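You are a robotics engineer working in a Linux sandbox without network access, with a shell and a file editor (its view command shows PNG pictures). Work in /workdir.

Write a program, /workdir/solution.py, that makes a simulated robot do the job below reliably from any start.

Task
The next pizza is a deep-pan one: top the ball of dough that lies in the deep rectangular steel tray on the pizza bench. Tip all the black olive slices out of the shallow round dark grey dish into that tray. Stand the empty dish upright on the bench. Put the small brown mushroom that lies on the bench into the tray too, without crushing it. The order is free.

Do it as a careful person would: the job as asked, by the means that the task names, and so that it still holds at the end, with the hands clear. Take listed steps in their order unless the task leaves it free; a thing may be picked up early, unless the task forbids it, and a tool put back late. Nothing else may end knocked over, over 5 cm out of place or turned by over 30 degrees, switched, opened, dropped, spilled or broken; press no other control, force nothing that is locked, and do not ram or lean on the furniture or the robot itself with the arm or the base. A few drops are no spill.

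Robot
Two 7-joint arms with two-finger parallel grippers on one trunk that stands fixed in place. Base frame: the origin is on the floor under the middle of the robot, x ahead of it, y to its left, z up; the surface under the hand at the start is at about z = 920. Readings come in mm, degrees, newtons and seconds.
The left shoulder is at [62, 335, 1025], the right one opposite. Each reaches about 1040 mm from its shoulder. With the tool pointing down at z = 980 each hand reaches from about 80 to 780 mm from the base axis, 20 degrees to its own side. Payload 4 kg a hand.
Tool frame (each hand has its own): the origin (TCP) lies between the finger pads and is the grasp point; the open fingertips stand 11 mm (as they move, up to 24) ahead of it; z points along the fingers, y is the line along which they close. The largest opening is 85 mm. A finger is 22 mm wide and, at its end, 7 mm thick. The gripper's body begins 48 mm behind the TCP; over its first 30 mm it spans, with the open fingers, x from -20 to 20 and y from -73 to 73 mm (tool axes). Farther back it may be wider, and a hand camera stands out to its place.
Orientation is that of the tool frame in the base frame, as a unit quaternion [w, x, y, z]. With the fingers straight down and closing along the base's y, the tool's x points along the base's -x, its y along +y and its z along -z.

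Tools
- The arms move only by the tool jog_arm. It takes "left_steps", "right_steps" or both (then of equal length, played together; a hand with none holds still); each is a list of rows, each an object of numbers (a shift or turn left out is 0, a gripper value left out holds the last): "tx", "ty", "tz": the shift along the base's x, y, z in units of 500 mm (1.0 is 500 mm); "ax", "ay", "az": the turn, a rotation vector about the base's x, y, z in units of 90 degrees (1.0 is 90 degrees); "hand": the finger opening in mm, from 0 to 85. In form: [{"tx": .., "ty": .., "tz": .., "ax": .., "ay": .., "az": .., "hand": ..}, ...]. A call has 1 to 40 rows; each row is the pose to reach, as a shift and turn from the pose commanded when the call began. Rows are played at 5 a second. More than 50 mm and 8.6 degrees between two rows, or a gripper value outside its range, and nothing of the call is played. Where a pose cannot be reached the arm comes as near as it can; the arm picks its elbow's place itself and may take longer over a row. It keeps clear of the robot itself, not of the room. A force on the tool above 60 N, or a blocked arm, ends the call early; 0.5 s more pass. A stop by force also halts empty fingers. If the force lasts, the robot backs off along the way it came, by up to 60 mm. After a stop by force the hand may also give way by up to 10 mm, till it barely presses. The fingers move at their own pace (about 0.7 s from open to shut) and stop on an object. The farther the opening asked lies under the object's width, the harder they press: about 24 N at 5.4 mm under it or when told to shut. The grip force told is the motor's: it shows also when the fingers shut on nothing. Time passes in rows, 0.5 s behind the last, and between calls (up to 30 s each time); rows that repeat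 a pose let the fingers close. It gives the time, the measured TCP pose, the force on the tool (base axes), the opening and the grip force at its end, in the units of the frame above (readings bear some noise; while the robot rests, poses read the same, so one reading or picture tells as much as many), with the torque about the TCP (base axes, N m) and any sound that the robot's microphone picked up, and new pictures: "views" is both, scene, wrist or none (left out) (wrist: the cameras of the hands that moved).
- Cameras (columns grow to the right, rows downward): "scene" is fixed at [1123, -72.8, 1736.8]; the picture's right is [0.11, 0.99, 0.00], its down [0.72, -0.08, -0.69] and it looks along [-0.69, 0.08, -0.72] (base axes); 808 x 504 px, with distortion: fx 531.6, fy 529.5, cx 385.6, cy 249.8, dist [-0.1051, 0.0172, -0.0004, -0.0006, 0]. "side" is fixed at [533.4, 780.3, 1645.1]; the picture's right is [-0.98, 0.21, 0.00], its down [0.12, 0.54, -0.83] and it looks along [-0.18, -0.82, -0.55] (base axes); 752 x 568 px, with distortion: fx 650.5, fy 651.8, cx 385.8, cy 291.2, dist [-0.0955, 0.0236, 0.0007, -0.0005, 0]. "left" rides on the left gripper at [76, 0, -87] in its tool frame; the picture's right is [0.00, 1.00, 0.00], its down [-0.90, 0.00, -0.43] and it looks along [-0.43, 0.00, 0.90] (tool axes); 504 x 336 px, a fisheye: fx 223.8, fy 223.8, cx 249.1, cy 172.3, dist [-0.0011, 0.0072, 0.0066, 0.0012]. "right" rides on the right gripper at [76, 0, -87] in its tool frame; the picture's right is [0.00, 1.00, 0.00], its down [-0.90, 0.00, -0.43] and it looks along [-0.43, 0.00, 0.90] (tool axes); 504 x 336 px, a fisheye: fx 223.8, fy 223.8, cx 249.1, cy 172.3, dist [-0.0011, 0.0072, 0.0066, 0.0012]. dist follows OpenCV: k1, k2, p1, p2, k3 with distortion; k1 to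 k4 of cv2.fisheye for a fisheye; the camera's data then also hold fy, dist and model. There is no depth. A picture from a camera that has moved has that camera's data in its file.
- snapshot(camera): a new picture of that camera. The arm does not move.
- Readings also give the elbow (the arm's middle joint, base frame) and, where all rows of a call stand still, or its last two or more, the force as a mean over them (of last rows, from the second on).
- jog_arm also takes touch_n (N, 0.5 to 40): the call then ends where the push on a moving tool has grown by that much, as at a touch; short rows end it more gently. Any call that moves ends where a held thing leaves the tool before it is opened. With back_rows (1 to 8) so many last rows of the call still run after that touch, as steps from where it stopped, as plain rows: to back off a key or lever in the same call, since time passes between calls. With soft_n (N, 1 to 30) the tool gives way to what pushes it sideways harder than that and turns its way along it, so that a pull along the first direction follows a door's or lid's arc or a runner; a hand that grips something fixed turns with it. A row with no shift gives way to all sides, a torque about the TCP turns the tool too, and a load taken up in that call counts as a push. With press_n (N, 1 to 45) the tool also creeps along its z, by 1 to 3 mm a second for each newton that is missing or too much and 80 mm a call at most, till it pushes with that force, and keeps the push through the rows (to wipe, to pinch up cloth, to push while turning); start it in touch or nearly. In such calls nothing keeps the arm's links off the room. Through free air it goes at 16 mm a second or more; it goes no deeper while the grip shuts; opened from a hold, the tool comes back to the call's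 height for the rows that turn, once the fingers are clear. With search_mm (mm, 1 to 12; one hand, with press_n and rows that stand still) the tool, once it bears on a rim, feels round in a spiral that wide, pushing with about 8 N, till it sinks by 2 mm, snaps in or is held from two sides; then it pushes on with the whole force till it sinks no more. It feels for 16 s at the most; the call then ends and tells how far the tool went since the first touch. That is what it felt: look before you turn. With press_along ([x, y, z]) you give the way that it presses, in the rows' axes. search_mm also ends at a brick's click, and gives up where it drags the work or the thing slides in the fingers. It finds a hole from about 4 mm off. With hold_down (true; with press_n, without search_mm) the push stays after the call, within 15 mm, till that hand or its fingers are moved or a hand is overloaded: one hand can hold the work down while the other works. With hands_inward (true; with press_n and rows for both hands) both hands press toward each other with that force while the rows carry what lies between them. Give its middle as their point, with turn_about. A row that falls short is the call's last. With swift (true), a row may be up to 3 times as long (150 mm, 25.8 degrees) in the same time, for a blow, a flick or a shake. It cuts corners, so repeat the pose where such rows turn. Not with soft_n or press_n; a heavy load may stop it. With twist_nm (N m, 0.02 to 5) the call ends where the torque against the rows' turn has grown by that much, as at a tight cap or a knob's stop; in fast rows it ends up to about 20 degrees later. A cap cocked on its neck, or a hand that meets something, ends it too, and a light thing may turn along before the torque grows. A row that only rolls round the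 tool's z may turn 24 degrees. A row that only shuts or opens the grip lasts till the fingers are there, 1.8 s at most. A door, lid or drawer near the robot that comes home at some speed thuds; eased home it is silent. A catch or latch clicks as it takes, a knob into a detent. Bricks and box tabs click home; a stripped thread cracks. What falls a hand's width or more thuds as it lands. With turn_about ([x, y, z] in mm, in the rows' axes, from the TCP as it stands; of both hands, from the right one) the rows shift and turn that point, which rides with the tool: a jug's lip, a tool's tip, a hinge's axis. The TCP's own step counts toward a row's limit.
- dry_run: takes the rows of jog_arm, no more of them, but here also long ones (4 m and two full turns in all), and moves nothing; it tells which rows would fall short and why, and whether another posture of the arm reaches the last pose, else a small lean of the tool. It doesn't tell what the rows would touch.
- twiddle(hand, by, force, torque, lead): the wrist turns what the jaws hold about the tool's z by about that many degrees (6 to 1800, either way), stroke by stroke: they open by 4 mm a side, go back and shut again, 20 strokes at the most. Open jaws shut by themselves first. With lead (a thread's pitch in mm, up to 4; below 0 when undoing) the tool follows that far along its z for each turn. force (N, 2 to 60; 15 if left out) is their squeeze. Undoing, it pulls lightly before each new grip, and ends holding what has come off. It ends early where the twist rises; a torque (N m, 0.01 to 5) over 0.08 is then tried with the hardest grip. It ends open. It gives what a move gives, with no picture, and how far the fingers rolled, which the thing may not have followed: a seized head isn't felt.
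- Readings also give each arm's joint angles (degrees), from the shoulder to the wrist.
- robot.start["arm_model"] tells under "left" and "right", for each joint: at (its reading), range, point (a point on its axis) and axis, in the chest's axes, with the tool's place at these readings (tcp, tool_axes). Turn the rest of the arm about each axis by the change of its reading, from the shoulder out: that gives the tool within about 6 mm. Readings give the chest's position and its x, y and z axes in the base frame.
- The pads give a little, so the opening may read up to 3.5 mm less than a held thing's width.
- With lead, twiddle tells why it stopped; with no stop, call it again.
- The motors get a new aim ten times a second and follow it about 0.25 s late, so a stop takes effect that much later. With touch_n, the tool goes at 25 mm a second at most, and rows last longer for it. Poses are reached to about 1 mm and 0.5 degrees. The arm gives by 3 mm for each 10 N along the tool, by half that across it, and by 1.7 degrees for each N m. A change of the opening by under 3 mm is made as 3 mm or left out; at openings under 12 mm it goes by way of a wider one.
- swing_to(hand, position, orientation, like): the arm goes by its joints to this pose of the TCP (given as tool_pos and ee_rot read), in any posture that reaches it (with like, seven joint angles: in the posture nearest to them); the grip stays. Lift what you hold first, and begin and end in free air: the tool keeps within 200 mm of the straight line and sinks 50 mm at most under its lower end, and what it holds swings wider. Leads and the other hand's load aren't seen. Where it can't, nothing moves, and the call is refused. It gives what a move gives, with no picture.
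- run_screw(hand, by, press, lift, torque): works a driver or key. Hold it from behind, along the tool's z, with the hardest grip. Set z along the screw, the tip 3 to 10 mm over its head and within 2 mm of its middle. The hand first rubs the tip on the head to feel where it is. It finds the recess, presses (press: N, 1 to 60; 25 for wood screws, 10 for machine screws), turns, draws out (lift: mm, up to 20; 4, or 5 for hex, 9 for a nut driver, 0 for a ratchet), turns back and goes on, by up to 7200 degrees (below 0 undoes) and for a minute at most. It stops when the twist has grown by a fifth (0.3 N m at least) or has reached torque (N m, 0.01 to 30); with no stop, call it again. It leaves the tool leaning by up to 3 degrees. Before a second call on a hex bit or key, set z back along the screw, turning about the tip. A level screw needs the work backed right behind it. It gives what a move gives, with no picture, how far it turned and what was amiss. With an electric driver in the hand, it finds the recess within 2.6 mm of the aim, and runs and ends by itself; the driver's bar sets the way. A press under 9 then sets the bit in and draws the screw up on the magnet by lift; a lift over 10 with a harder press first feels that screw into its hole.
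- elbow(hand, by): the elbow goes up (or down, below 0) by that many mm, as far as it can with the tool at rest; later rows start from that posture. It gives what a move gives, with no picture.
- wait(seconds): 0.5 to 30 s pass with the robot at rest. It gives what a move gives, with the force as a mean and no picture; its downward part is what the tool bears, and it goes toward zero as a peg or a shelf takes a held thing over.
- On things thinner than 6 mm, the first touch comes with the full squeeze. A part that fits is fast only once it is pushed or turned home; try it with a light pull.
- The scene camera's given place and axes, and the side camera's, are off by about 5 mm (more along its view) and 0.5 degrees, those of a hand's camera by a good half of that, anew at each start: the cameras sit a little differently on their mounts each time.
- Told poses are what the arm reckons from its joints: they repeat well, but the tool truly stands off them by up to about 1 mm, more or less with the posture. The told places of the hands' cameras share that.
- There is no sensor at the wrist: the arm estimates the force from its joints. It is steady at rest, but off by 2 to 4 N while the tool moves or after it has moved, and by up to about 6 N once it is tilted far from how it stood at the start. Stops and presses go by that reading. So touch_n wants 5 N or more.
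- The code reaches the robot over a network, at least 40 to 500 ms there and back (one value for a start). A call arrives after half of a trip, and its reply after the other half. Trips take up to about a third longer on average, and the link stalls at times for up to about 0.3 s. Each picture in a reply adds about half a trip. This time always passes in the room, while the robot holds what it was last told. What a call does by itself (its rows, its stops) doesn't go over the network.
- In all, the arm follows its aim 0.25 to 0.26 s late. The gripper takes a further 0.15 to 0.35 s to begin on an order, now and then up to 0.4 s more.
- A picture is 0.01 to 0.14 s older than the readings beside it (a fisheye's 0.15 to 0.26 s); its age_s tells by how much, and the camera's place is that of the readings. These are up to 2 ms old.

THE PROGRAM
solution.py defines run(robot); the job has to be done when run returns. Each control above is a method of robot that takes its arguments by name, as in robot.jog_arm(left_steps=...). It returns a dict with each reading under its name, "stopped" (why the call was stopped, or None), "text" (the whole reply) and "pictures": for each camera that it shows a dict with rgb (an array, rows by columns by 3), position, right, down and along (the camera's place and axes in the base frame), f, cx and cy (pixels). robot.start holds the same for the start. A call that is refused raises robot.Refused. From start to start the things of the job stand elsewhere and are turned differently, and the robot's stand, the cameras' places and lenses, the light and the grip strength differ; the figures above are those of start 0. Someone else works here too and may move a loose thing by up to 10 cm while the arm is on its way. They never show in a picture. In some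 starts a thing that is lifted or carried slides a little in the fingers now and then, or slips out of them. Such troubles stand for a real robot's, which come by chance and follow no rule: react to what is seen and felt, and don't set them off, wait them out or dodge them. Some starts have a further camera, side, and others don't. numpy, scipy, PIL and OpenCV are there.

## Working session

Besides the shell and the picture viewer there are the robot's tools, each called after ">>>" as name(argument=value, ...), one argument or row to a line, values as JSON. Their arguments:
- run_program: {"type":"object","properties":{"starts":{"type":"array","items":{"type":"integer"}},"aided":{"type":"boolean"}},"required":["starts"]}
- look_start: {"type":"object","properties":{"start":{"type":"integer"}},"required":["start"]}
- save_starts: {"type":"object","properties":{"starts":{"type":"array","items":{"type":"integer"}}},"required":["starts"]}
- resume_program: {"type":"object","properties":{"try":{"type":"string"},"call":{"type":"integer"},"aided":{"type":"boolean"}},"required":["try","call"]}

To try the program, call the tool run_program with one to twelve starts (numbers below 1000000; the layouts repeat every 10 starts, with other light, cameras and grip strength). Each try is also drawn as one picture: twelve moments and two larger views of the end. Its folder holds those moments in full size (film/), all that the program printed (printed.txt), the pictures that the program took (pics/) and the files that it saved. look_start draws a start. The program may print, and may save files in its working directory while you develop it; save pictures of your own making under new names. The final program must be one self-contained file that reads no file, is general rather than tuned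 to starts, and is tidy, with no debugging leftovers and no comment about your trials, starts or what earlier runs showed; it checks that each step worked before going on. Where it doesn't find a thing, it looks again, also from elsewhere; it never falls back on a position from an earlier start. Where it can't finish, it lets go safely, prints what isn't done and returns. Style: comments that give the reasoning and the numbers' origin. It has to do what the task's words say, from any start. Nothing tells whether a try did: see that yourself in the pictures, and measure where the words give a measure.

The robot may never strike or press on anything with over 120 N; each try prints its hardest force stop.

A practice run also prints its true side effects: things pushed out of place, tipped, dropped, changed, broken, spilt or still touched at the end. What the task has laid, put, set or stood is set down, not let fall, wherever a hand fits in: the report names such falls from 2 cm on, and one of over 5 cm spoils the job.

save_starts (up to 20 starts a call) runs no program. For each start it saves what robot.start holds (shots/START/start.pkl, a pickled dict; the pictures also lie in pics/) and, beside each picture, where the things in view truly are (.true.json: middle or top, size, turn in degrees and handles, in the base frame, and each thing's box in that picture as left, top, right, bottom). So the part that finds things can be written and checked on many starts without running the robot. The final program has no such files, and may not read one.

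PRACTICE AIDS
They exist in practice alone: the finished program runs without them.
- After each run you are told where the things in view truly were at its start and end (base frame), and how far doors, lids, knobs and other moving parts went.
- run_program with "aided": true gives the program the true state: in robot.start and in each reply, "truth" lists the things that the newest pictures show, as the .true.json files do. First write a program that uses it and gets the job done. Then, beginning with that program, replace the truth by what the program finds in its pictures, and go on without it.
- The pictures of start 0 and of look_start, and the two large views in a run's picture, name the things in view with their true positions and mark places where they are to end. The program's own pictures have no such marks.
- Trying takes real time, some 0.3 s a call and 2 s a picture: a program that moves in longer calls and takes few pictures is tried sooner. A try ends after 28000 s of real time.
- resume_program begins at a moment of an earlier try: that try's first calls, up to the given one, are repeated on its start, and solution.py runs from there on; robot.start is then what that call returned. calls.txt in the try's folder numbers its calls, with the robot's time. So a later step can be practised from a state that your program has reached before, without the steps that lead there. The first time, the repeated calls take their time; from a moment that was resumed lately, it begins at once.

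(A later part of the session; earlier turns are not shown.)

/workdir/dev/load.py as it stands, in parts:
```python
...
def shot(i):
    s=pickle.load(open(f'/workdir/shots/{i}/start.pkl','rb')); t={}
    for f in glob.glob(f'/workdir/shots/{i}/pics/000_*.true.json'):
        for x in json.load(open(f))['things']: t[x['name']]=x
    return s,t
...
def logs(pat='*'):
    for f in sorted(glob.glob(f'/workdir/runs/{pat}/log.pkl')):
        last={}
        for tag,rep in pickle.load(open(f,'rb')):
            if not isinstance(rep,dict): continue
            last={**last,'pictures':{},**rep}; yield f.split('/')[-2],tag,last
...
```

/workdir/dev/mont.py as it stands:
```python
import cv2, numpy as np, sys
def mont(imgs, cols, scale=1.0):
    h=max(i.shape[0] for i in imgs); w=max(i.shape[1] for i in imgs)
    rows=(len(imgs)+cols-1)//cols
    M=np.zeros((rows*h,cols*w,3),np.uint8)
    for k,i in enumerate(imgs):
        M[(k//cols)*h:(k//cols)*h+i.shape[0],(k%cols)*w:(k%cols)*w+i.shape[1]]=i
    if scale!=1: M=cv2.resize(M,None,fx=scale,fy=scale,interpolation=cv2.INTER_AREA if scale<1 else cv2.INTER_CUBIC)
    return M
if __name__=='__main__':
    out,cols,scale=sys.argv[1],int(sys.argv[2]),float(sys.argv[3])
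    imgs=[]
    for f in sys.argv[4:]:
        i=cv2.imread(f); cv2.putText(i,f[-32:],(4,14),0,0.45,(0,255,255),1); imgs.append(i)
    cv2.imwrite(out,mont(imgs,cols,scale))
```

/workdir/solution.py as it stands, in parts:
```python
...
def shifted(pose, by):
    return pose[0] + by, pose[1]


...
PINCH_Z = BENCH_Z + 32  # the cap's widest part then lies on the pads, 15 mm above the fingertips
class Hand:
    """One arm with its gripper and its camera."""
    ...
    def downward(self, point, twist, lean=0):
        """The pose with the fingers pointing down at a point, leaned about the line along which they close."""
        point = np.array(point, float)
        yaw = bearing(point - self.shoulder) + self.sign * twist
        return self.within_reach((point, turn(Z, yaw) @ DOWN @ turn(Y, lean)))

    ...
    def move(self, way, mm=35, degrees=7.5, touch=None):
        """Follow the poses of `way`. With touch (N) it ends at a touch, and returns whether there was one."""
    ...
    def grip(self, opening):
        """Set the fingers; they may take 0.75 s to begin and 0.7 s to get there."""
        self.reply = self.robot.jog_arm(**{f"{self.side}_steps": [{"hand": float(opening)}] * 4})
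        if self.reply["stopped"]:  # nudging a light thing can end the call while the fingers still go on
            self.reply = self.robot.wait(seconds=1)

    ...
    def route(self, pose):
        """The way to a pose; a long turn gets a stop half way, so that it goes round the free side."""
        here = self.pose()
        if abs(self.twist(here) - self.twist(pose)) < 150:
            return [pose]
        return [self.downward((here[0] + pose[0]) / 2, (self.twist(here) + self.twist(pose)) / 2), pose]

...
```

```bash
cd /workdir && tail -22 runs/005_start3/solution.py; cd dev; python3 - <<'E'
from load import *
for pat in ('004_start0','004_start5','005_start1','005_start3'):
    print('\n'+pat,end=' ')
    for run_,tag,r in logs(pat):
        print(f"{tag}:{r['left_width']}/{r['left_finger_force']}",end=' ')
E
```

```text
    u=rot(Z,uaz)@X
    z=-np.sin(np.radians(lean))*u-np.cos(np.radians(lean))*Z
    x=np.cross(Z,u)*flip
    return u,np.c_[x,np.cross(z,x),z]
def run(robot):
    log=[]
    try: main(robot,log)
    finally: pickle.dump(log,open('log.pkl','wb'))
def main(robot,log):
    T=truth(robot.start)
    L=Arm(robot,'left',log)
    m=np.array(T['mushroom']['centre'])
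    L.go([(m+[0,0,130],DOWN)],tag='above')
    for w0,w,dz in ((85,46,8),(54,46,8),(52,45,8),(54,46,14),(54,45,14),(54,44,14)):
        L.go([(m+[0,0,dz],DOWN)],mm=25,tag='at')
        L.go([(L.p,L.R,w0)]*3,tag='pre')
        r=L.go([(L.p,L.R,w)]*4,tag=f'{w0}>{w}@{dz}')
        L.go([(L.p,L.R)]*2,tag='hold')
        L.go([(m+[0,0,dz+15],DOWN)],mm=8,tag='lift')
        L.go([(m+[0,0,dz],DOWN)],mm=8,tag='down')
        L.go([(L.p,L.R,85)]*3,tag='open',views='wrist')
        m=np.array(truth(L.last)['mushroom']['centre'])

004_start0 above:85.2/0.0 at:85.2/0.0 w56:56.4/0.0 w49:49.2/0.1 w46:48.8/0.1 w43:45.2/6.0 lift:45.2/6.2 down:45.2/6.4 open:85.2/0.0 above:85.2/0.1 
004_start5 above:85.1/0.1 at:85.1/0.0 w56:56.3/0.1 w49.5:49.3/0.0 w46.5:47.7/2.1 lift:47.7/1.9 down:47.7/1.3 open:85.1/0.1 above:85.1/0.0 
005_start1 above:85.1/0.1 at:85.1/0.0 pre:85.1/0.0 85>46@8:47.1/4.4 hold:47.1/4.0 lift:47.1/4.7 down:47.1/4.3 open:85.1/0.0 at:85.1/0.1 pre:54.1/0.0 54>46@8:46.7/4.5 hold:46.7/5.0 lift:46.7/5.3 down:46.7/4.9 open:85.1/0.0 at:85.1/0.1 pre:52.0/0.1 52>45@8:46.0/0.0 hold:46.0/0.0 lift:46.0/0.1 down:46.0/0.0 open:85.1/0.1 at:85.1/0.0 pre:54.1/0.1 54>46@14:46.0/0.0 hold:46.0/0.1 lift:46.0/0.0 down:46.0/0.1 open:85.1/0.0 at:85.1/0.1 pre:54.1/0.1 54>45@14:45.3/0.2 hold:45.3/0.1 lift:45.3/0.2 down:45.3/0.1 open:85.1/0.0 at:85.1/0.0 pre:54.1/0.1 54>44@14:44.4/0.6 hold:44.4/0.2 lift:44.4/0.4 down:44.4/0.4 open:85.1/0.0 
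005_start3 above:85.3/0.1 at:85.3/0.0 pre:85.3/0.1 85>46@8:47.5/3.5 hold:47.5/3.4 lift:47.5/3.4 down:47.5/3.2 open:85.3/0.1 at:85.3/0.1 pre:54.4/0.0 54>46@8:47.2/3.6 hold:47.2/4.0 lift:47.2/3.4 down:47.2/3.4 open:85.3/0.1 at:85.3/0.0 pre:52.6/0.1 52>45@8:46.8/5.7 hold:46.8/5.5 lift:46.8/5.7 down:46.8/5.1 open:85.3/0.2 at:85.3/0.1 pre:54.4/0.0 54>46@14:47.2/4.5 hold:47.2/4.5 lift:47.2/4.0 down:47.2/4.2 open:85.3/0.1 at:85.3/0.0 pre:54.4/0.0 54>45@14:46.8/4.7 hold:46.8/5.5 lift:46.8/5.8 down:46.8/5.1 open:85.0/0.0 at:85.0/0.0 pre:54.0/0.1 54>44@14:46.8/5.6 hold:46.8/6.2 lift:46.8/5.9 down:46.8/6.7 open:85.3/0.1 
```

```bash
cd /workdir && head -24 runs/026_start24/calls.txt | cut -c1-160; cat > dev/e1.py <<'E'
def run(robot):
    def g(o, n=4):
        r = robot.jog_arm(left_steps=[{"hand": float(o)}] * n)
        print(f"{r['time_s']:.1f} ask {o}: {r['left_width']}/{r['left_finger_force']}", 'STOP' if r['stopped'] else '', end=' | ')
        return r
    def w(n):
        for _ in range(n):
            r = robot.wait(seconds=0.5); print(f"{r['left_width']}/{r['left_finger_force']}", end=' ')
        print()
    for o in (49.5, 48.5, 48.0, 47.0):
        g(o, 1); w(8); g(o + 5); print()
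    for o in (48.5, 48, 47.5, 47):
        g(o, 1); w(4); g(o + 5); print()
    r = g(72); print(r['text'])
E
cp dev/e1.py solution.py
```

```text
1 0.1 s snapshot
2 0.3 s snapshot
3 0.4 s snapshot
4 3.9 s jog_arm
5 6.4 s swing_to
6 11.1 s jog_arm
7 14.3 s jog_arm
8 14.4 s snapshot
9 15.5 s jog_arm
10 15.6 s snapshot
11 16.7 s jog_arm
12 16.8 s snapshot
13 17.7 s jog_arm
14 17.7 s snapshot
15 20.0 s jog_arm
16 20.1 s snapshot
17 22.0 s jog_arm
18 23.6 s jog_arm
19 25.4 s jog_arm
20 27.2 s jog_arm
21 28.8 s jog_arm
22 30.6 s jog_arm
23 32.4 s jog_arm
24 34.0 s wait
```

>>> resume_program(
  try="026_start24",
  call=16,
  aided=true,
)

```text
start 24: the program ran to its end; ended at 98 s after 65 calls; force stops 0; side effects: none; picture: runs/027_start24/film.png
truly, at the start (base frame, mm): stoneware dish middle [395.0, -13.0, 943.0], turned -2.0 degrees; dough tray middle [660.0, 20.0, 970.0], turned 90.0 degrees; pizza bench top [677.0, -310.0, 920.0], turned 90.0 degrees; mushroom middle [587.0, 264.0, 942.0], turned 2.0 degrees
truly, at the end (base frame, mm): stoneware dish middle [395.0, -13.0, 943.0], turned -2.0 degrees; dough tray middle [660.0, 20.0, 970.0], turned 90.0 degrees; pizza bench top [677.0, -310.0, 920.0], turned 90.0 degrees; mushroom middle [585.0, 266.0, 942.0], turned -1.0 degrees; kitchen scale tare button middle [549.0, 470.0, 939.0], slid to -0.0 (shut 0.0, open 2.0); kitchen scale middle [635.0, 525.0, 929.0], turned -90.0 degrees; dough ball middle [690.0, 20.0, 944.0]; serving spoon middle [455.0, 500.0, 931.0], turned 93.0 degrees; baking paper middle [565.0, -353.0, 924.0], its own corners [[732.0, -515.0, 971.0], [733.0, -197.0, 970.0], [388.0, -178.0, 920.0], [388.0, -526.0, 921.0]], 100% lying open; sauce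 ladle middle [365.0, 510.0, 950.0], turned 98.0 degrees; pizza middle [568.0, -348.0, 923.0]; pepper strip middle [591.0, -465.0, 929.0]; pastry brush middle [970.0, 250.0, 926.0], turned 90.0 degrees; oil dish middle [910.0, 500.0, 936.0], turned 90.0 degrees
truly, parts that move: kitchen scale tare button slides from 0 (shut) to 2 (open) mm: -0 at the start, -0 to -0 on the way, -0 at the end
21.6 ask 49.5: 49.2/0.0  | 49.2/0.1 49.2/0.0 49.2/0.0 49.2/0.1 49.2/0.1 49.2/0.1 49.2/0.1 49.2/0.1 
31.9 ask 54.5: 54.4/0.1  | 
33.1 ask 48.5: 48.8/0.7  | 48.8/0.5 48.8/0.4 48.8/0.6 48.8/0.7 48.8/0.6 48.8/0.7 48.8/1.0 48.8/0.2 
43.6 ask 53.5: 53.6/0.0  | 
44.6 ask 48.0: 48.8/0.2  | 48.8/0.3 48.8/0.5 48.8/0.5 48.8/0.6 48.8/0.1 48.8/0.4 48.8/0.0 48.8/0.6 
54.9 ask 53.0: 53.6/0.0  | 
56.7 ask 47.0: 50.3/0.1 STOP | 46.6/0.1 46.6/0.1 46.6/0.2 46.6/0.1 46.6/0.0 46.6/0.0 46.6/0.0 46.6/0.1 
67.3 ask 52.0: 52.2/0.1  | 
68.6 ask 48.5: 48.8/0.1  | 48.8/0.1 48.8/0.1 48.8/0.0 48.8/0.0 
74.8 ask 53.5: 54.0/0.1  | 
76.0 ask 48: 48.1/0.1  | 48.1/0.0 48.1/0.1 48.1/0.0 48.1/0.2 
82.1 ask 53: 52.9/0.1  | 
83.2 ask 47.5: 48.1/0.0  | 48.1/0.1 48.1/0.1 48.1/0.2 48.1/0.0 
89.3 ask 52.5: 52.9/0.0  | 
90.5 ask 47: 46.6/0.1  | 46.6/0.0 46.6/0.0 46.6/0.0 46.6/0.0 
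96.4 ask 52: 52.2/0.0  | 
98.4 ask 72: 72.2/0.0  | time_s: 98.4
left_tool_pos: [584.8, 266.2, 951.4]
left_ee_rot: [0.001, 0.857, 0.515, -0.002]
left_ft_force: [0.1, 0.2, -0.1]
left_mean force: [-0.05, 0.32, -0.14]
left_moment: [-0.17, 0.01, 0.0]
left_width: 72.2
left_finger_force: 0.0
left_joint angles: [25.5, 36.3, 33.4, 77.8, -20.2, 71.8, -53.0]
left_elbow: [290.1, 226.8, 1362.0]
right_tool_pos: [339.8, -370.0, 1200.1]
right_ee_rot: [0.0, 0.32, 0.947, -0.001]
right_ft_force: [-1.0, -0.1, 1.0]
right_mean force: [-0.93, -0.01, 0.88]
right_moment: [-0.02, -0.08, -0.03]
right_width: 85.1
right_finger_force: 0.0
right_joint angles: [-1.9, -3.5, 5.8, 81.6, 0.5, 101.9, 150.5]
right_elbow: [33.9, -335.1, 1444.7]
left joints allow a turn about the tool's z of: [280.0, -150.0]
chest position: [-0.1, 0.1, 1024.9]
chest axes: [[1.0, 0.0, 0.0], [0.0, 1.0, 0.0], [0.0, 0.0, 1.0]]
```

```bash
cd /workdir/dev && python3 -c "
from load import *
print([shot(i)[1]['mushroom']['size'] for i in range(10)])"
cat > e2.py <<'E'

def run(robot):
    T = {t['name']: t for t in (robot.start['truth']['things'] if isinstance(robot.start['truth'], dict) else robot.start['truth'])}
    m = np.array(T['mushroom']['centre'][:2]); hand = Hand(robot, 'left')
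    hand.grip(72)
    def g(o, n=1):
        t = hand.reply['time_s']
        r = hand.reply = robot.jog_arm(left_steps=[{"hand": float(o)}] * n)
        return f"{r['left_width']}/{r['left_finger_force']}{'STOP' if r['stopped'] else ''}({r['time_s']-t:.1f})"
    def w(s=1.0):
        r = hand.reply = robot.wait(seconds=s); return f"{r['left_width']}/{r['left_finger_force']}"
    for k, (twist, A) in enumerate(PLAN):
        p = hand.downward(np.r_[m, PINCH_Z], twist)
        hand.move(hand.route(shifted(p, 70 * Z)) + [p])
        out = []
        for a in A:
            g(a + 7); out.append(f"{a}: {g(a)} {w()} {w()}")
        g(72); print(twist, ' | '.join(out))
        hand.move([shifted(p, 70 * Z)])
PLAN = [(50, (48.5, 46, 46, 46, 48.5)), (110, (48.5, 46.5, 46.5, 46.5, 48.5)), (170, (48.5, 47, 47, 47, 48.5))]
E
cd ..; cat src/*.py dev/e2.py > solution.py
```

```text
[[50.0, 50.0, 44.0], [50.0, 50.0, 44.0], [50.0, 50.0, 44.0], [50.0, 50.0, 44.0], [50.0, 50.0, 44.0], [50.0, 50.0, 44.0], [50.0, 50.0, 44.0], [50.0, 50.0, 44.0], [50.0, 50.0, 44.0], [50.0, 50.0, 44.0]]
```

>>> run_program(
  starts=[20,21,25,27,28,18],
  aided=true,
)

```text
start 20: the program ran to its end; ended at 117 s after 70 calls; force stops 0; side effects: none; picture: runs/028_start20/film.png
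truly, at the start (base frame, mm): stoneware dish middle [376.0, -92.0, 943.0], turned 98.0 degrees; dough tray middle [660.0, -30.0, 970.0], turned 90.0 degrees; pizza bench top [677.0, -360.0, 920.0], turned 90.0 degrees; mushroom middle [316.0, 215.0, 942.0], turned -165.0 degrees
truly, at the end (base frame, mm): stoneware dish middle [376.0, -92.0, 943.0], turned 98.0 degrees; dough tray middle [660.0, -30.0, 970.0], turned 90.0 degrees; pizza bench top [677.0, -360.0, 920.0], turned 90.0 degrees; mushroom middle [316.0, 215.0, 942.0], turned -168.0 degrees; sauce ladle middle [365.0, 460.0, 950.0], turned 98.0 degrees; kitchen scale tare button middle [549.0, 420.0, 939.0], slid to -0.0 (shut 0.0, open 2.0); serving spoon middle [455.0, 450.0, 931.0], turned 93.0 degrees; kitchen scale middle [635.0, 475.0, 929.0], turned -90.0 degrees
truly, parts that move: kitchen scale tare button slides from 0 (shut) to 2 (open) mm: -0 at the start, -0 to -0 on the way, -0 at the end
50 48.5: 48.8/0.8(1.5) 48.8/1.6 48.8/1.0 | 46: 47.6/3.4(1.4) 47.6/3.1 47.6/3.2 | 46: 47.6/3.4(1.5) 48.1/3.3 47.6/3.2 | 46: 48.1/3.3(1.7) 48.1/2.9 48.1/3.7 | 48.5: 48.8/1.0(1.5) 48.8/0.5 48.8/0.5
110 48.5: 48.8/0.0(1.4) 48.8/0.1 48.8/0.1 | 46.5: 48.1/1.2(1.3) 48.1/1.9 48.1/2.1 | 46.5: 47.6/1.5(1.4) 47.6/2.3 47.6/2.2 | 46.5: 47.6/2.2(1.4) 47.6/2.5 47.6/2.2 | 48.5: 49.2/0.1(1.5) 49.2/0.0 49.2/0.0
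170 48.5: 49.2/0.1(1.4) 49.2/0.2 49.2/0.1 | 47: 47.6/0.2(1.4) 47.6/0.9 47.6/0.4 | 47: 47.6/0.6(1.4) 47.6/0.5 47.6/0.2 | 47: 48.1/0.3(1.4) 48.1/0.6 47.6/0.2 | 48.5: 48.8/0.0(1.4) 48.8/0.1 48.8/0.0

start 21: the program ran to its end; ended at 104 s after 70 calls; force stops 0; side effects: none; picture: runs/028_start21/film.png
truly, at the start (base frame, mm): stoneware dish middle [350.0, -113.0, 943.0], turned 90.0 degrees; dough tray middle [610.0, -30.0, 970.0], turned 90.0 degrees; pizza bench top [627.0, -360.0, 920.0], turned 90.0 degrees; mushroom middle [337.0, 120.0, 942.0], turned 158.0 degrees
truly, at the end (base frame, mm): stoneware dish middle [350.0, -113.0, 943.0], turned 90.0 degrees; dough tray middle [610.0, -30.0, 970.0], turned 90.0 degrees; pizza bench top [627.0, -360.0, 920.0], turned 90.0 degrees; mushroom middle [337.0, 120.0, 942.0], turned 158.0 degrees; dough ball middle [640.0, -30.0, 944.0]; kitchen scale tare button middle [499.0, 420.0, 939.0], slid to -0.0 (shut 0.0, open 2.0); sauce ladle middle [315.0, 460.0, 950.0], turned 98.0 degrees; serving spoon middle [405.0, 450.0, 931.0], turned 93.0 degrees; kitchen scale middle [585.0, 475.0, 929.0], turned -90.0 degrees
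truly, parts that move: kitchen scale tare button slides from 0 (shut) to 2 (open) mm: -0 at the start, -0 to -0 on the way, -0 at the end
50 48.5: 48.4/0.4(1.0) 48.4/0.6 48.4/0.3 | 46: 46.0/0.2STOP(2.1) 47.2/1.8 47.2/2.4 | 46: 47.2/2.0(1.2) 47.2/2.3 47.2/2.5 | 46: 47.2/2.6(1.2) 47.2/2.4 47.2/2.8 | 48.5: 48.8/0.1(1.2) 48.8/0.0 48.8/0.1
110 48.5: 49.2/1.5(1.4) 49.2/0.9 49.2/0.2 | 46.5: 48.4/2.6STOP(2.2) 48.0/2.7 48.0/3.2 | 46.5: 48.0/2.6(1.0) 48.0/2.6 48.0/2.8 | 46.5: 48.0/2.3(1.2) 48.0/2.6 48.0/2.5 | 48.5: 49.2/1.2(1.1) 49.2/0.8 49.2/1.5
170 48.5: 48.8/0.0(1.2) 48.8/0.0 48.8/0.0 | 47: 47.6/1.1(1.0) 47.6/1.6 47.6/1.3 | 47: 47.6/0.8(1.3) 47.6/0.8 47.6/0.9 | 47: 48.0/0.6(1.3) 48.0/0.7 48.0/0.4 | 48.5: 48.8/0.0(1.2) 48.8/0.0 48.8/0.1

start 25: the program ran to its end; ended at 123 s after 70 calls; force stops 0; side effects: none; picture: runs/028_start25/film.png
truly, at the start (base frame, mm): stoneware dish middle [400.0, -63.0, 943.0], turned 90.0 degrees; dough tray middle [660.0, 20.0, 970.0], turned 90.0 degrees; pizza bench top [677.0, -310.0, 920.0], turned 90.0 degrees; mushroom middle [481.0, 229.0, 942.0], turned 111.0 degrees
truly, at the end (base frame, mm): stoneware dish middle [400.0, -63.0, 943.0], turned 90.0 degrees; dough tray middle [660.0, 20.0, 970.0], turned 90.0 degrees; pizza bench top [677.0, -310.0, 920.0], turned 90.0 degrees; mushroom middle [482.0, 229.0, 942.0], turned 111.0 degrees; kitchen scale tare button middle [549.0, 470.0, 939.0], slid to -0.0 (shut 0.0, open 2.0); dough ball middle [690.0, 20.0, 944.0]; serving spoon middle [455.0, 500.0, 931.0], turned 93.0 degrees; kitchen scale middle [635.0, 525.0, 929.0], turned -90.0 degrees; sauce ladle middle [365.0, 510.0, 950.0], turned 98.0 degrees
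truly, parts that move: kitchen scale tare button slides from 0 (shut) to 2 (open) mm: -0 at the start, -0 to -0 on the way, -0 at the end
50 48.5: 48.6/1.0(1.5) 48.6/1.1 48.6/0.7 | 46: 46.7/3.9(1.7) 46.7/3.5 46.7/4.0 | 46: 47.1/3.7(1.5) 47.1/4.2 47.1/3.9 | 46: 47.1/4.3(1.7) 47.1/4.4 47.1/4.3 | 48.5: 48.3/0.3(1.5) 48.3/0.2 48.3/0.2
110 48.5: 48.3/0.0(1.3) 48.3/0.1 48.3/0.1 | 46.5: 47.1/1.4(1.5) 47.1/0.9 47.1/1.2 | 46.5: 47.1/1.2(1.4) 47.1/1.4 47.1/0.8 | 46.5: 47.1/1.0(1.3) 47.1/0.4 47.1/1.0 | 48.5: 49.0/0.1(1.5) 49.0/0.0 49.0/0.0
170 48.5: 49.0/0.0(1.5) 49.0/0.1 49.0/0.5 | 47: 45.2/24.3(1.3) 47.5/0.0 47.5/0.0 | 47: 47.5/0.1(1.4) 47.5/0.0 47.5/0.1 | 47: 47.5/0.0(1.5) 47.5/0.1 47.5/0.0 | 48.5: 48.3/0.0(1.3) 48.3/0.0 48.3/0.0

start 27: the program ran to its end; ended at 104 s after 70 calls; force stops 0; side effects: none; picture: runs/028_start27/film.png
truly, at the start (base frame, mm): stoneware dish middle [354.0, 25.0, 943.0], turned -173.0 degrees; dough tray middle [610.0, 20.0, 970.0], turned 90.0 degrees; pizza bench top [627.0, -310.0, 920.0], turned 90.0 degrees; mushroom middle [278.0, 220.0, 942.0], turned 56.0 degrees; baking paper middle [515.0, -353.0, 924.0], its own corners [[682.0, -515.0, 971.0], [683.0, -197.0, 970.0], [338.0, -178.0, 920.0], [338.0, -526.0, 921.0]], 100% lying open; pizza middle [518.0, -348.0, 923.0]; pepper strip middle [541.0, -465.0, 929.0]; top bench unit drawer middle [478.0, -290.0, 744.0], slid to 0.0 (shut 0.0, open 475.0)
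truly, at the end (base frame, mm): stoneware dish middle [354.0, 25.0, 943.0], turned -173.0 degrees; dough tray middle [610.0, 20.0, 970.0], turned 90.0 degrees; pizza bench top [627.0, -310.0, 920.0], turned 90.0 degrees; mushroom middle [278.0, 221.0, 942.0], turned 56.0 degrees; baking paper middle [515.0, -353.0, 924.0], its own corners [[682.0, -515.0, 971.0], [683.0, -197.0, 970.0], [338.0, -178.0, 920.0], [338.0, -526.0, 921.0]], 100% lying open; pizza middle [518.0, -348.0, 923.0]; pepper strip middle [541.0, -465.0, 929.0]; sauce ladle middle [315.0, 510.0, 950.0], turned 98.0 degrees; kitchen scale tare button middle [499.0, 470.0, 939.0], slid to -0.0 (shut 0.0, open 2.0); serving spoon middle [405.0, 500.0, 931.0], turned 93.0 degrees; top bench unit drawer middle [478.0, -290.0, 744.0], slid to 0.0 (shut 0.0, open 475.0); dough ball middle [640.0, 20.0, 944.0]; kitchen scale middle [585.0, 525.0, 929.0], turned -90.0 degrees
truly, parts that move: top bench unit drawer slides from 0 (shut) to 475 (open) mm: 0 at the start, 0 to 0 on the way, 0 at the end; kitchen scale tare button slides from 0 (shut) to 2 (open) mm: -0 at the start, -0 to -0 on the way, -0 at the end
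50 48.5: 48.3/0.1(1.0) 48.3/0.1 48.3/0.1 | 46: 44.0/23.5(2.0) 46.4/0.0 46.4/0.1 | 46: 46.4/0.0(1.2) 46.4/0.0 46.4/0.0 | 46: 46.4/0.0(1.2) 46.4/0.0 46.4/0.1 | 48.5: 48.3/0.1(1.3) 48.3/0.0 48.3/0.0
110 48.5: 48.3/0.0(1.2) 48.3/0.1 48.3/0.1 | 46.5: 47.2/1.9(1.2) 47.2/1.7 47.2/1.8 | 46.5: 56.3/0.1STOP(1.8) 47.2/1.5 47.2/1.9 | 46.5: 46.4/4.4(1.0) 46.4/4.0 46.4/4.2 | 48.5: 48.8/0.0(1.0) 48.8/0.0 48.8/0.2
170 48.5: 48.8/0.2(1.3) 48.8/0.6 48.8/0.5 | 47: 46.7/3.3(1.1) 46.7/3.5 46.7/3.9 | 47: 48.0/1.3(1.3) 48.0/1.4 48.0/1.5 | 47: 46.7/3.9(1.5) 46.7/3.8 46.7/4.1 | 48.5: 48.8/0.1(1.2) 48.8/0.1 48.8/0.1

start 28: the program ran to its end; ended at 102 s after 70 calls; force stops 0; side effects: none; picture: runs/028_start28/film.png
truly, at the start (base frame, mm): stoneware dish middle [400.0, -113.0, 943.0], turned 90.0 degrees; dough tray middle [660.0, -30.0, 970.0], turned 90.0 degrees; pizza bench top [677.0, -360.0, 920.0], turned 90.0 degrees; mushroom middle [434.0, 214.0, 942.0], turned -161.0 degrees
truly, at the end (base frame, mm): stoneware dish middle [400.0, -113.0, 943.0], turned 90.0 degrees; dough tray middle [660.0, -30.0, 970.0], turned 90.0 degrees; pizza bench top [677.0, -360.0, 920.0], turned 90.0 degrees; mushroom middle [434.0, 214.0, 942.0], turned -161.0 degrees; kitchen scale tare button middle [549.0, 420.0, 939.0], slid to -0.0 (shut 0.0, open 2.0); sauce ladle middle [365.0, 460.0, 950.0], turned 98.0 degrees; serving spoon middle [455.0, 450.0, 931.0], turned 93.0 degrees; kitchen scale middle [635.0, 475.0, 929.0], turned -90.0 degrees; dough ball middle [690.0, -30.0, 944.0]
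truly, parts that move: kitchen scale tare button slides from 0 (shut) to 2 (open) mm: -0 at the start, -0 to -0 on the way, -0 at the end
50 48.5: 48.8/1.2(1.2) 48.8/0.9 48.8/1.0 | 46: 47.2/5.0(1.4) 47.2/4.3 47.2/4.9 | 46: 45.9/24.8(1.2) 46.5/0.9 46.5/0.1 | 46: 46.5/0.1(1.2) 46.5/0.0 46.5/0.0 | 48.5: 48.5/0.1(1.0) 48.5/0.1 48.5/0.1
110 48.5: 48.5/0.1(1.2) 48.5/0.1 48.5/0.0 | 46.5: 46.9/1.3(1.3) 47.2/0.9 47.2/1.4 | 46.5: 47.2/1.0(1.2) 47.2/0.7 47.2/1.4 | 46.5: 47.2/0.8(1.2) 47.2/0.6 47.2/0.5 | 48.5: 49.2/0.1(1.0) 49.2/0.0 49.2/0.1
170 48.5: 49.2/0.0(1.2) 49.2/0.1 49.2/0.0 | 47: 47.2/0.4(1.1) 47.2/0.1 47.2/0.4 | 47: 47.2/0.2(1.2) 47.2/0.8 47.2/0.1 | 47: 47.2/0.0(1.2) 47.2/0.1 47.2/0.1 | 48.5: 48.5/0.0(1.2) 48.5/0.0 48.5/0.1

start 18: the program ran to its end; ended at 106 s after 70 calls; force stops 0; side effects: none; picture: runs/028_start18/film.png
truly, at the start (base frame, mm): stoneware dish middle [400.0, -113.0, 943.0], turned 90.0 degrees; dough tray middle [660.0, -30.0, 970.0], turned 90.0 degrees; pizza bench top [677.0, -360.0, 920.0], turned 90.0 degrees; mushroom middle [434.0, 214.0, 942.0], turned -161.0 degrees
truly, at the end (base frame, mm): stoneware dish middle [400.0, -113.0, 943.0], turned 90.0 degrees; dough tray middle [660.0, -30.0, 970.0], turned 90.0 degrees; pizza bench top [677.0, -360.0, 920.0], turned 90.0 degrees; mushroom middle [433.0, 214.0, 942.0], turned -162.0 degrees; kitchen scale tare button middle [549.0, 420.0, 939.0], slid to -0.0 (shut 0.0, open 2.0); sauce ladle middle [365.0, 460.0, 950.0], turned 98.0 degrees; serving spoon middle [455.0, 450.0, 931.0], turned 93.0 degrees; kitchen scale middle [635.0, 475.0, 929.0], turned -90.0 degrees; dough ball middle [690.0, -30.0, 944.0]
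truly, parts that move: kitchen scale tare button slides from 0 (shut) to 2 (open) mm: -0 at the start, -0 to -0 on the way, -0 at the end
50 48.5: 48.7/1.1(1.2) 48.7/0.5 48.7/0.5 | 46: 47.7/3.4(1.1) 47.7/2.9 47.7/2.9 | 46: 48.0/3.0(1.1) 48.0/2.9 48.0/2.7 | 46: 45.3/16.0(1.4) 47.7/2.3 47.1/3.5 | 48.5: 48.7/0.3(1.3) 48.7/0.5 49.3/0.5
110 48.5: 48.7/0.2(1.3) 48.7/0.1 48.7/0.1 | 46.5: 47.7/2.2STOP(2.2) 47.7/1.5 47.7/1.3 | 46.5: 47.1/2.7(1.5) 47.1/3.0 47.1/2.3 | 46.5: 47.7/1.9(1.3) 47.7/1.4 47.7/1.4 | 48.5: 48.4/0.2(1.3) 48.4/0.8 48.4/0.4
170 48.5: 48.4/0.2(1.3) 48.4/0.0 48.4/0.2 | 47: 47.7/0.7(1.1) 47.7/0.3 47.7/0.3 | 47: 47.7/0.0(1.2) 47.7/0.3 47.7/0.3 | 47: 47.1/0.8(1.3) 47.1/0.3 47.1/0.7 | 48.5: 49.3/0.1(1.1) 49.3/0.2 49.3/0.0
```

```bash
cd /workdir && wc -l src/*.py && cat dev/build.sh && cat src/a_head.py src/d_hand.py
```

```text
  167 src/a_head.py
  105 src/b_vision.py
  148 src/c_find.py
  152 src/d_hand.py
  108 src/e_plan.py
  357 src/f_job.py
 1037 total
#!/bin/bash
cd /workdir; cat src/*.py > solution.py
if [ "$1" = hook ]; then sed "s/@MODE@/$2/" dev/hook.py >> solution.py; if [ -n "$3" ]; then cat dev/$3 >> solution.py; fi; fi
python3 -c "import ast;ast.parse(open('/workdir/solution.py').read())"; wc -l solution.py
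"""Top the deep-pan pizza: mushroom and olive slices into the tray, the empty dish back on the bench.

The mushroom goes first, so that it is set down on a clear floor and no finger presses on olives.
The dish is then pinched by its wall, tipped with its lip just inside the tray and stood back.
Things may be moved, or slide in the fingers, at any time: so every approach goes in short
stages with a new look after each, and what is held is measured again before it is relied on.

Units are mm, degrees and newtons. A pose is a pair (place, rotation matrix) in the base frame.
"""
import contextlib
import itertools

import cv2
import numpy as np
from scipy import fft, ndimage
from scipy.spatial.transform import Rotation

X, Y, Z = np.eye(3)
DOWN = np.diag([-1.0, 1.0, -1.0])  # fingers straight down, closing along the base's y

CAMERA = np.array([76.0, 0.0, -87.0])  # a hand's camera in its tool frame

# The things' sizes, measured in close pictures; heights count from the bench top.
BENCH_Z = 920.0         # given with the task
DISH_RADIUS = 95.5      # outer edge of the rim
DISH_HEIGHT = 45.0
DISH_FOOT = 68.0        # radius of the flat bottom
WALL_LEAN = 29.0        # of the dish's wall from the vertical, from the three figures above
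TRAY_HALF = np.array([162.5, 132.5])  # outer edge of the flange: a GN 1/2 pan, 325 x 265
TRAY_CORNER = 35.0      # radius of that edge's corners
TRAY_FLANGE = 14.0
TRAY_DRAFT = 12.0       # the walls stand this much farther in at the floor than at the top
TRAY_HEIGHT = 100.0
TRAY_FLOOR = 4.0
DOUGH_RADIUS = 50.0
DOUGH_HEIGHT = 50.0
CAP_RADIUS = 25.0       # of the mushroom
CAP_LEVEL = 31.0        # height of the middle of its brown top
TRAY_Z = BENCH_Z + TRAY_HEIGHT
RIM_Z = BENCH_Z + DISH_HEIGHT
MOVED_BY = 130.0        # the task's 100 mm that a thing may be moved by, and room for error


class Trouble(Exception):
    """A step could not be done or did not work."""


# ---------------------------------------------------------------- geometry

def turn(axis, degrees):
    return Rotation.from_rotvec(np.radians(degrees) * axis / np.linalg.norm(axis)).as_matrix()


def compose(a, b):
    """Pose b, given in the frame of pose a, in the frame that a is given in."""
    return a[0] + a[1] @ b[0], a[1] @ b[1]


def inverse(pose):
    return -pose[1].T @ pose[0], pose[1].T


def place(pose, points):
    return points @ pose[1].T + pose[0]


def shifted(pose, by):
    return pose[0] + by, pose[1]


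def backed(pose, mm):
    """The tool's pose drawn back along its fingers."""
    return shifted(pose, -mm * pose[1][:, 2])


def apart(a, b):
    return float(np.linalg.norm(np.subtract(a[:2], b[:2])))


def tilt_of(axis):
    """The angle of a unit vector from the vertical."""
    return float(np.degrees(np.arccos(np.clip(axis[2], -1, 1))))


def bearing(way):
    return np.degrees(np.arctan2(way[1], way[0]))


def circle(radius, count=72):
    """Points and outward normals of a level circle round the origin."""
    angle = np.linspace(0, 2 * np.pi, count, endpoint=False)
    normal = np.c_[np.cos(angle), np.sin(angle), np.zeros(count)]
    return radius * normal, normal


def flange():
    """Points and outward normals along both edges of the tray's flange, in the tray's frame."""
    core = np.r_[TRAY_HALF - TRAY_CORNER, 0]
    feet, normals = [], []
    for axis, side in itertools.product((0, 1), (-1, 1)):
        normal, along = side * np.eye(3)[axis], np.eye(3)[1 - axis]
        for step in np.linspace(-1, 1, int(core[1 - axis] / 2)):
            feet.append((normal + step * along) * core)
            normals.append(normal)
    for normal in circle(1, 36)[1] @ turn(Z, 5).T:
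        feet.append(np.sign(normal) * core)
        normals.append(normal)
    feet, normals = np.array(feet), np.array(normals)
    return (np.vstack([feet + TRAY_CORNER * normals, feet + (TRAY_CORNER - TRAY_FLANGE) * normals]),
            np.vstack([normals, normals]))


def standing(middle, yaw=0.0):
    """The pose of the dish on the bench; its frame lies in the middle of its rim."""
    return np.array([middle[0], middle[1], RIM_Z]), turn(Z, yaw)


def tray_pose(tray):
    """The frame in the middle of the tray's opening; a tray is (x, y, yaw of its long side)."""
    return np.array([tray[0], tray[1], TRAY_Z]), turn(Z, tray[2])


def gripper_points(opening, spacing):
    """Points that fill the gripper, in the tool frame.

    The fingers' and the body's figures are the task's; the rest was read off pictures of the hand."""
    half = opening / 2
    tip = 24 - 13 * (opening / 85) ** 2  # the fingertips swing forward as they shut
    knuckle = 58 + 15 * opening / 85
    # One half of the hand as blocks, each from a front face to a rear face: (x from, x to, y from, y to, z).
    blocks = [((-11, 11, half, half + 7, tip), (-11, 11, half, half + 14, tip - 38)),
              ((-14, 14, half, half + 20, tip - 38), (-20, 20, 0.7 * half, knuckle, -48)),
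              ((-20, 20, 0.7 * half, knuckle, -48), (-20, 20, 0, knuckle, -62)),
              ((-20, 20, 0, knuckle, -62), (-20, 20, 0, knuckle, -78)),
              ((-38, 38, 0, knuckle, -78), (-38, 75, 0, 45, -165)),
              ((-60, 95, 0, 22, -78), (-60, 95, 0, 22, -130))]

    def spread(a, b):
        return np.linspace(a, b, 2 + int(np.abs(np.subtract(a, b)).max() / spacing))

    points = np.vstack([np.stack(np.meshgrid(spread(x0, x1), spread(y0, y1), z), axis=-1).reshape(-1, 3)
                        for block in blocks for x0, x1, y0, y1, z in spread(*block)])
    return np.vstack([points, points * [1, -1, 1]])


def outside(*gaps):
    """The distance from a body, given the distances from each of the faces that bound it."""
    gaps = np.array(gaps)
    return np.linalg.norm(np.maximum(gaps, 0), axis=0) + np.minimum(gaps.max(axis=0), 0)


def beside_tray(points, tray):
    """How far outside the tray's flange points lie, seen from above."""
    offsets = np.abs(place(inverse(tray_pose(tray)), points)[:, :2])
    return outside(*(offsets - TRAY_HALF + TRAY_CORNER).T) - TRAY_CORNER


def clearance(points, tray, dough=None, dish=None):
    """The least distance of points from the tray's walls, the dough and the dish; below 0 inside them."""
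    x, y, z = place(inverse(tray_pose(tray)), points).T
    edge = beside_tray(points, tray)
    gaps = [outside(np.maximum(edge, TRAY_DRAFT * z / TRAY_HEIGHT - TRAY_FLANGE - edge), z)]
    if dough is not None:
        gaps.append(outside(np.hypot(x - dough[0], y - dough[1]) - DOUGH_RADIUS, z + TRAY_HEIGHT - DOUGH_HEIGHT))
    if dish is not None:
        gaps.append(outside(np.linalg.norm(points[:, :2] - dish, axis=1) - DISH_RADIUS, points[:, 2] - RIM_Z))
    return float(np.min(gaps))


# ---------------------------------------------------------------- the arms

SAFE_Z = TRAY_Z + 70    # from here up a hand, also with the mushroom in it, passes over everything
PINCH_Z = BENCH_Z + 32  # the cap's widest part then lies on the pads, 15 mm above the fingertips


class Hand:
    """One arm with its gripper and its camera."""

    def __init__(self, robot, side):
        self.robot, self.side, self.reply = robot, side, robot.start
        self.sign = 1 if side == "left" else -1
        self.parked = False
        self.still_holds = None  # while something is carried: a test for whether it is still there
        self.camera_offset = np.zeros(3)  # in the tool's frame
        model = robot.start["arm_model"][side]
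        shoulder, elbow, wrist = np.array(model["point"])[[1, 3, 5]]
        self.shoulder = robot.start["chest position"] + shoulder @ robot.start["chest axes"]
        self.length = np.linalg.norm(model["tcp"] - wrist)
        # 35 mm short of a straight arm, where the joints would race.
        self.reach = np.linalg.norm(elbow - shoulder) + np.linalg.norm(wrist - elbow) - 35

    def read(self, name):
        return self.reply[f"{self.side}_{name}"]

    def pose(self):
        return np.array(self.read("tool_pos")), Rotation.from_quat(np.roll(self.read("ee_rot"), -1)).as_matrix()

    def view(self):
        tool = self.pose()
        picture = self.robot.snapshot(camera=self.side)["pictures"][self.side]
        return View(picture, tool[1] @ self.camera_offset, tool, self.read("width"))

    def wrist(self, pose):
        return backed(pose, self.length)[0]

    def stretch(self, pose):
        return np.linalg.norm(self.wrist(pose) - self.shoulder)

    def within_reach(self, pose):
        """The pose with the tool leaned toward the shoulder as far as the arm's length asks."""
        for _ in range(30):
            if self.stretch(pose) <= self.reach:
                break
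            pose = pose[0], turn(np.cross(pose[1][:, 2], pose[0] - self.shoulder), 1.5) @ pose[1]
        return pose

    def twist(self, pose):
        """The tool's yaw against the arm's own direction, 0 to 360: the last joint can't turn through 0."""
        return self.sign * (bearing(-pose[1][:, 0]) - bearing(self.wrist(pose) - self.shoulder)) % 360

    def downward(self, point, twist, lean=0):
        """The pose with the fingers pointing down at a point, leaned about the line along which they close."""
        point = np.array(point, float)
        yaw = bearing(point - self.shoulder) + self.sign * twist
        return self.within_reach((point, turn(Z, yaw) @ DOWN @ turn(Y, lean)))

    def steps(self, way, mm, degrees):
        """Poses from here through those of `way`, at most so far apart."""
        poses = []
        for (start, axes), end in zip([self.pose()] + way, way):
            shift, swing = end[0] - start, Rotation.from_matrix(end[1] @ axes.T).as_rotvec()
            count = int(max(np.linalg.norm(shift) / mm, np.degrees(np.linalg.norm(swing)) / degrees)) + 1
            poses += [(start + part * shift, Rotation.from_rotvec(part * swing).as_matrix() @ axes)
                      for part in np.arange(1, count + 1) / count]
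        return poses

    def rows(self, poses):
        """Rows count from the measured pose, which also makes up for the arm's give under a load."""
        start, axes = self.pose()
        rows = [np.r_[(point - start) / 500, Rotation.from_matrix(to @ axes.T).as_rotvec(degrees=True) / 90]
                for point, to in poses]
        return [dict(zip(("tx", "ty", "tz", "ax", "ay", "az"), map(float, row))) for row in rows]

    def can(self, way):
        reply = self.robot.dry_run(**{f"{self.side}_steps": self.rows(way)})
        return "fall short" not in reply["text"]

    def gap(self, pose):
        """How far the tool is from a pose; a degree counts as 2 mm."""
        point, axes = compose(inverse(self.pose()), pose)
        return np.linalg.norm(point) + 2 * np.degrees(Rotation.from_matrix(axes).magnitude())

    def move(self, way, mm=35, degrees=7.5, touch=None):
        """Follow the poses of `way`. With touch (N) it ends at a touch, and returns whether there was one."""
        self.parked = False
        guard = {} if touch is None else {"touch_n": touch}
        ahead = self.steps(way, mm, degrees)
        while ahead:
            part = ahead[:20]  # so that a call's rotation vectors stay under half a turn
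            rows = self.rows(self.steps(part[:1], mm + 1, degrees + 0.5) + part[1:])
            self.reply = self.robot.jog_arm(**{f"{self.side}_steps": rows}, **guard)
            stopped = self.reply["stopped"]
            if stopped and "left the tool" in stopped:
                # A light hold can lose touch for a moment, so it is tested before it is given up.
                if self.still_holds and not self.holds():
                    raise Trouble("it slipped out of the fingers")
            elif stopped and touch:
                return True
            elif stopped:
                raise Trouble(stopped)
            # A call also ends at a row that falls a little short; the rest may well be in reach.
            gaps = [self.gap(pose) for pose in part]
            ahead = ahead[len(part) if gaps[-1] < 12 and not stopped else int(np.argmin(gaps)) + 1:]
            if min(gaps) > (40 if ahead else 12):
                raise Trouble(f"the {self.side} hand can't reach")
        return False

    def grip(self, opening):
        """Set the fingers; they may take 0.75 s to begin and 0.7 s to get there."""
        self.reply = self.robot.jog_arm(**{f"{self.side}_steps": [{"hand": float(opening)}] * 4})
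        if self.reply["stopped"]:  # nudging a light thing can end the call while the fingers still go on
            self.reply = self.robot.wait(seconds=1)

    def holds(self):
        return self.still_holds is not None and self.still_holds()

    def route(self, pose):
        """The way to a pose; a long turn gets a stop half way, so that it goes round the free side."""
        here = self.pose()
        if abs(self.twist(here) - self.twist(pose)) < 150:
            return [pose]
        return [self.downward((here[0] + pose[0]) / 2, (self.twist(here) + self.twist(pose)) / 2), pose]

    def rise(self, height=SAFE_Z):
        point, axes = self.pose()
        if point[2] < height - 5:
            self.move([self.within_reach((np.r_[point[:2], height], axes))], mm=25)

    def lower(self):
        """Go straight down till what is held rests on something, at most to the height it was taken at."""
        point, axes = self.pose()
        self.move([(np.r_[point[:2], PINCH_Z], axes)], mm=5, touch=6)

    def swing(self, pose, posture=None):
        """Go by the joints into a posture, by default with the elbow up; a swing may sink by 50 mm."""
        self.rise(SAFE_Z + 50)
        self.parked = False
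        self.reply = self.robot.swing_to(
            hand=self.side, position=pose[0].tolist(),
            orientation=np.roll(Rotation.from_matrix(pose[1]).as_quat(), 1).tolist(),
            like=posture or [0, 0, 0, 80, 0, 100, 180 - self.twist(pose)])
        if self.reply["stopped"]:
            raise Trouble(self.reply["stopped"])

    def park(self):
        """Wait high up before its own shoulder, out of the other arm's way."""
        if not self.parked:
            self.swing(self.downward((340, 370 * self.sign, 1200), 30))
            self.parked = True
```

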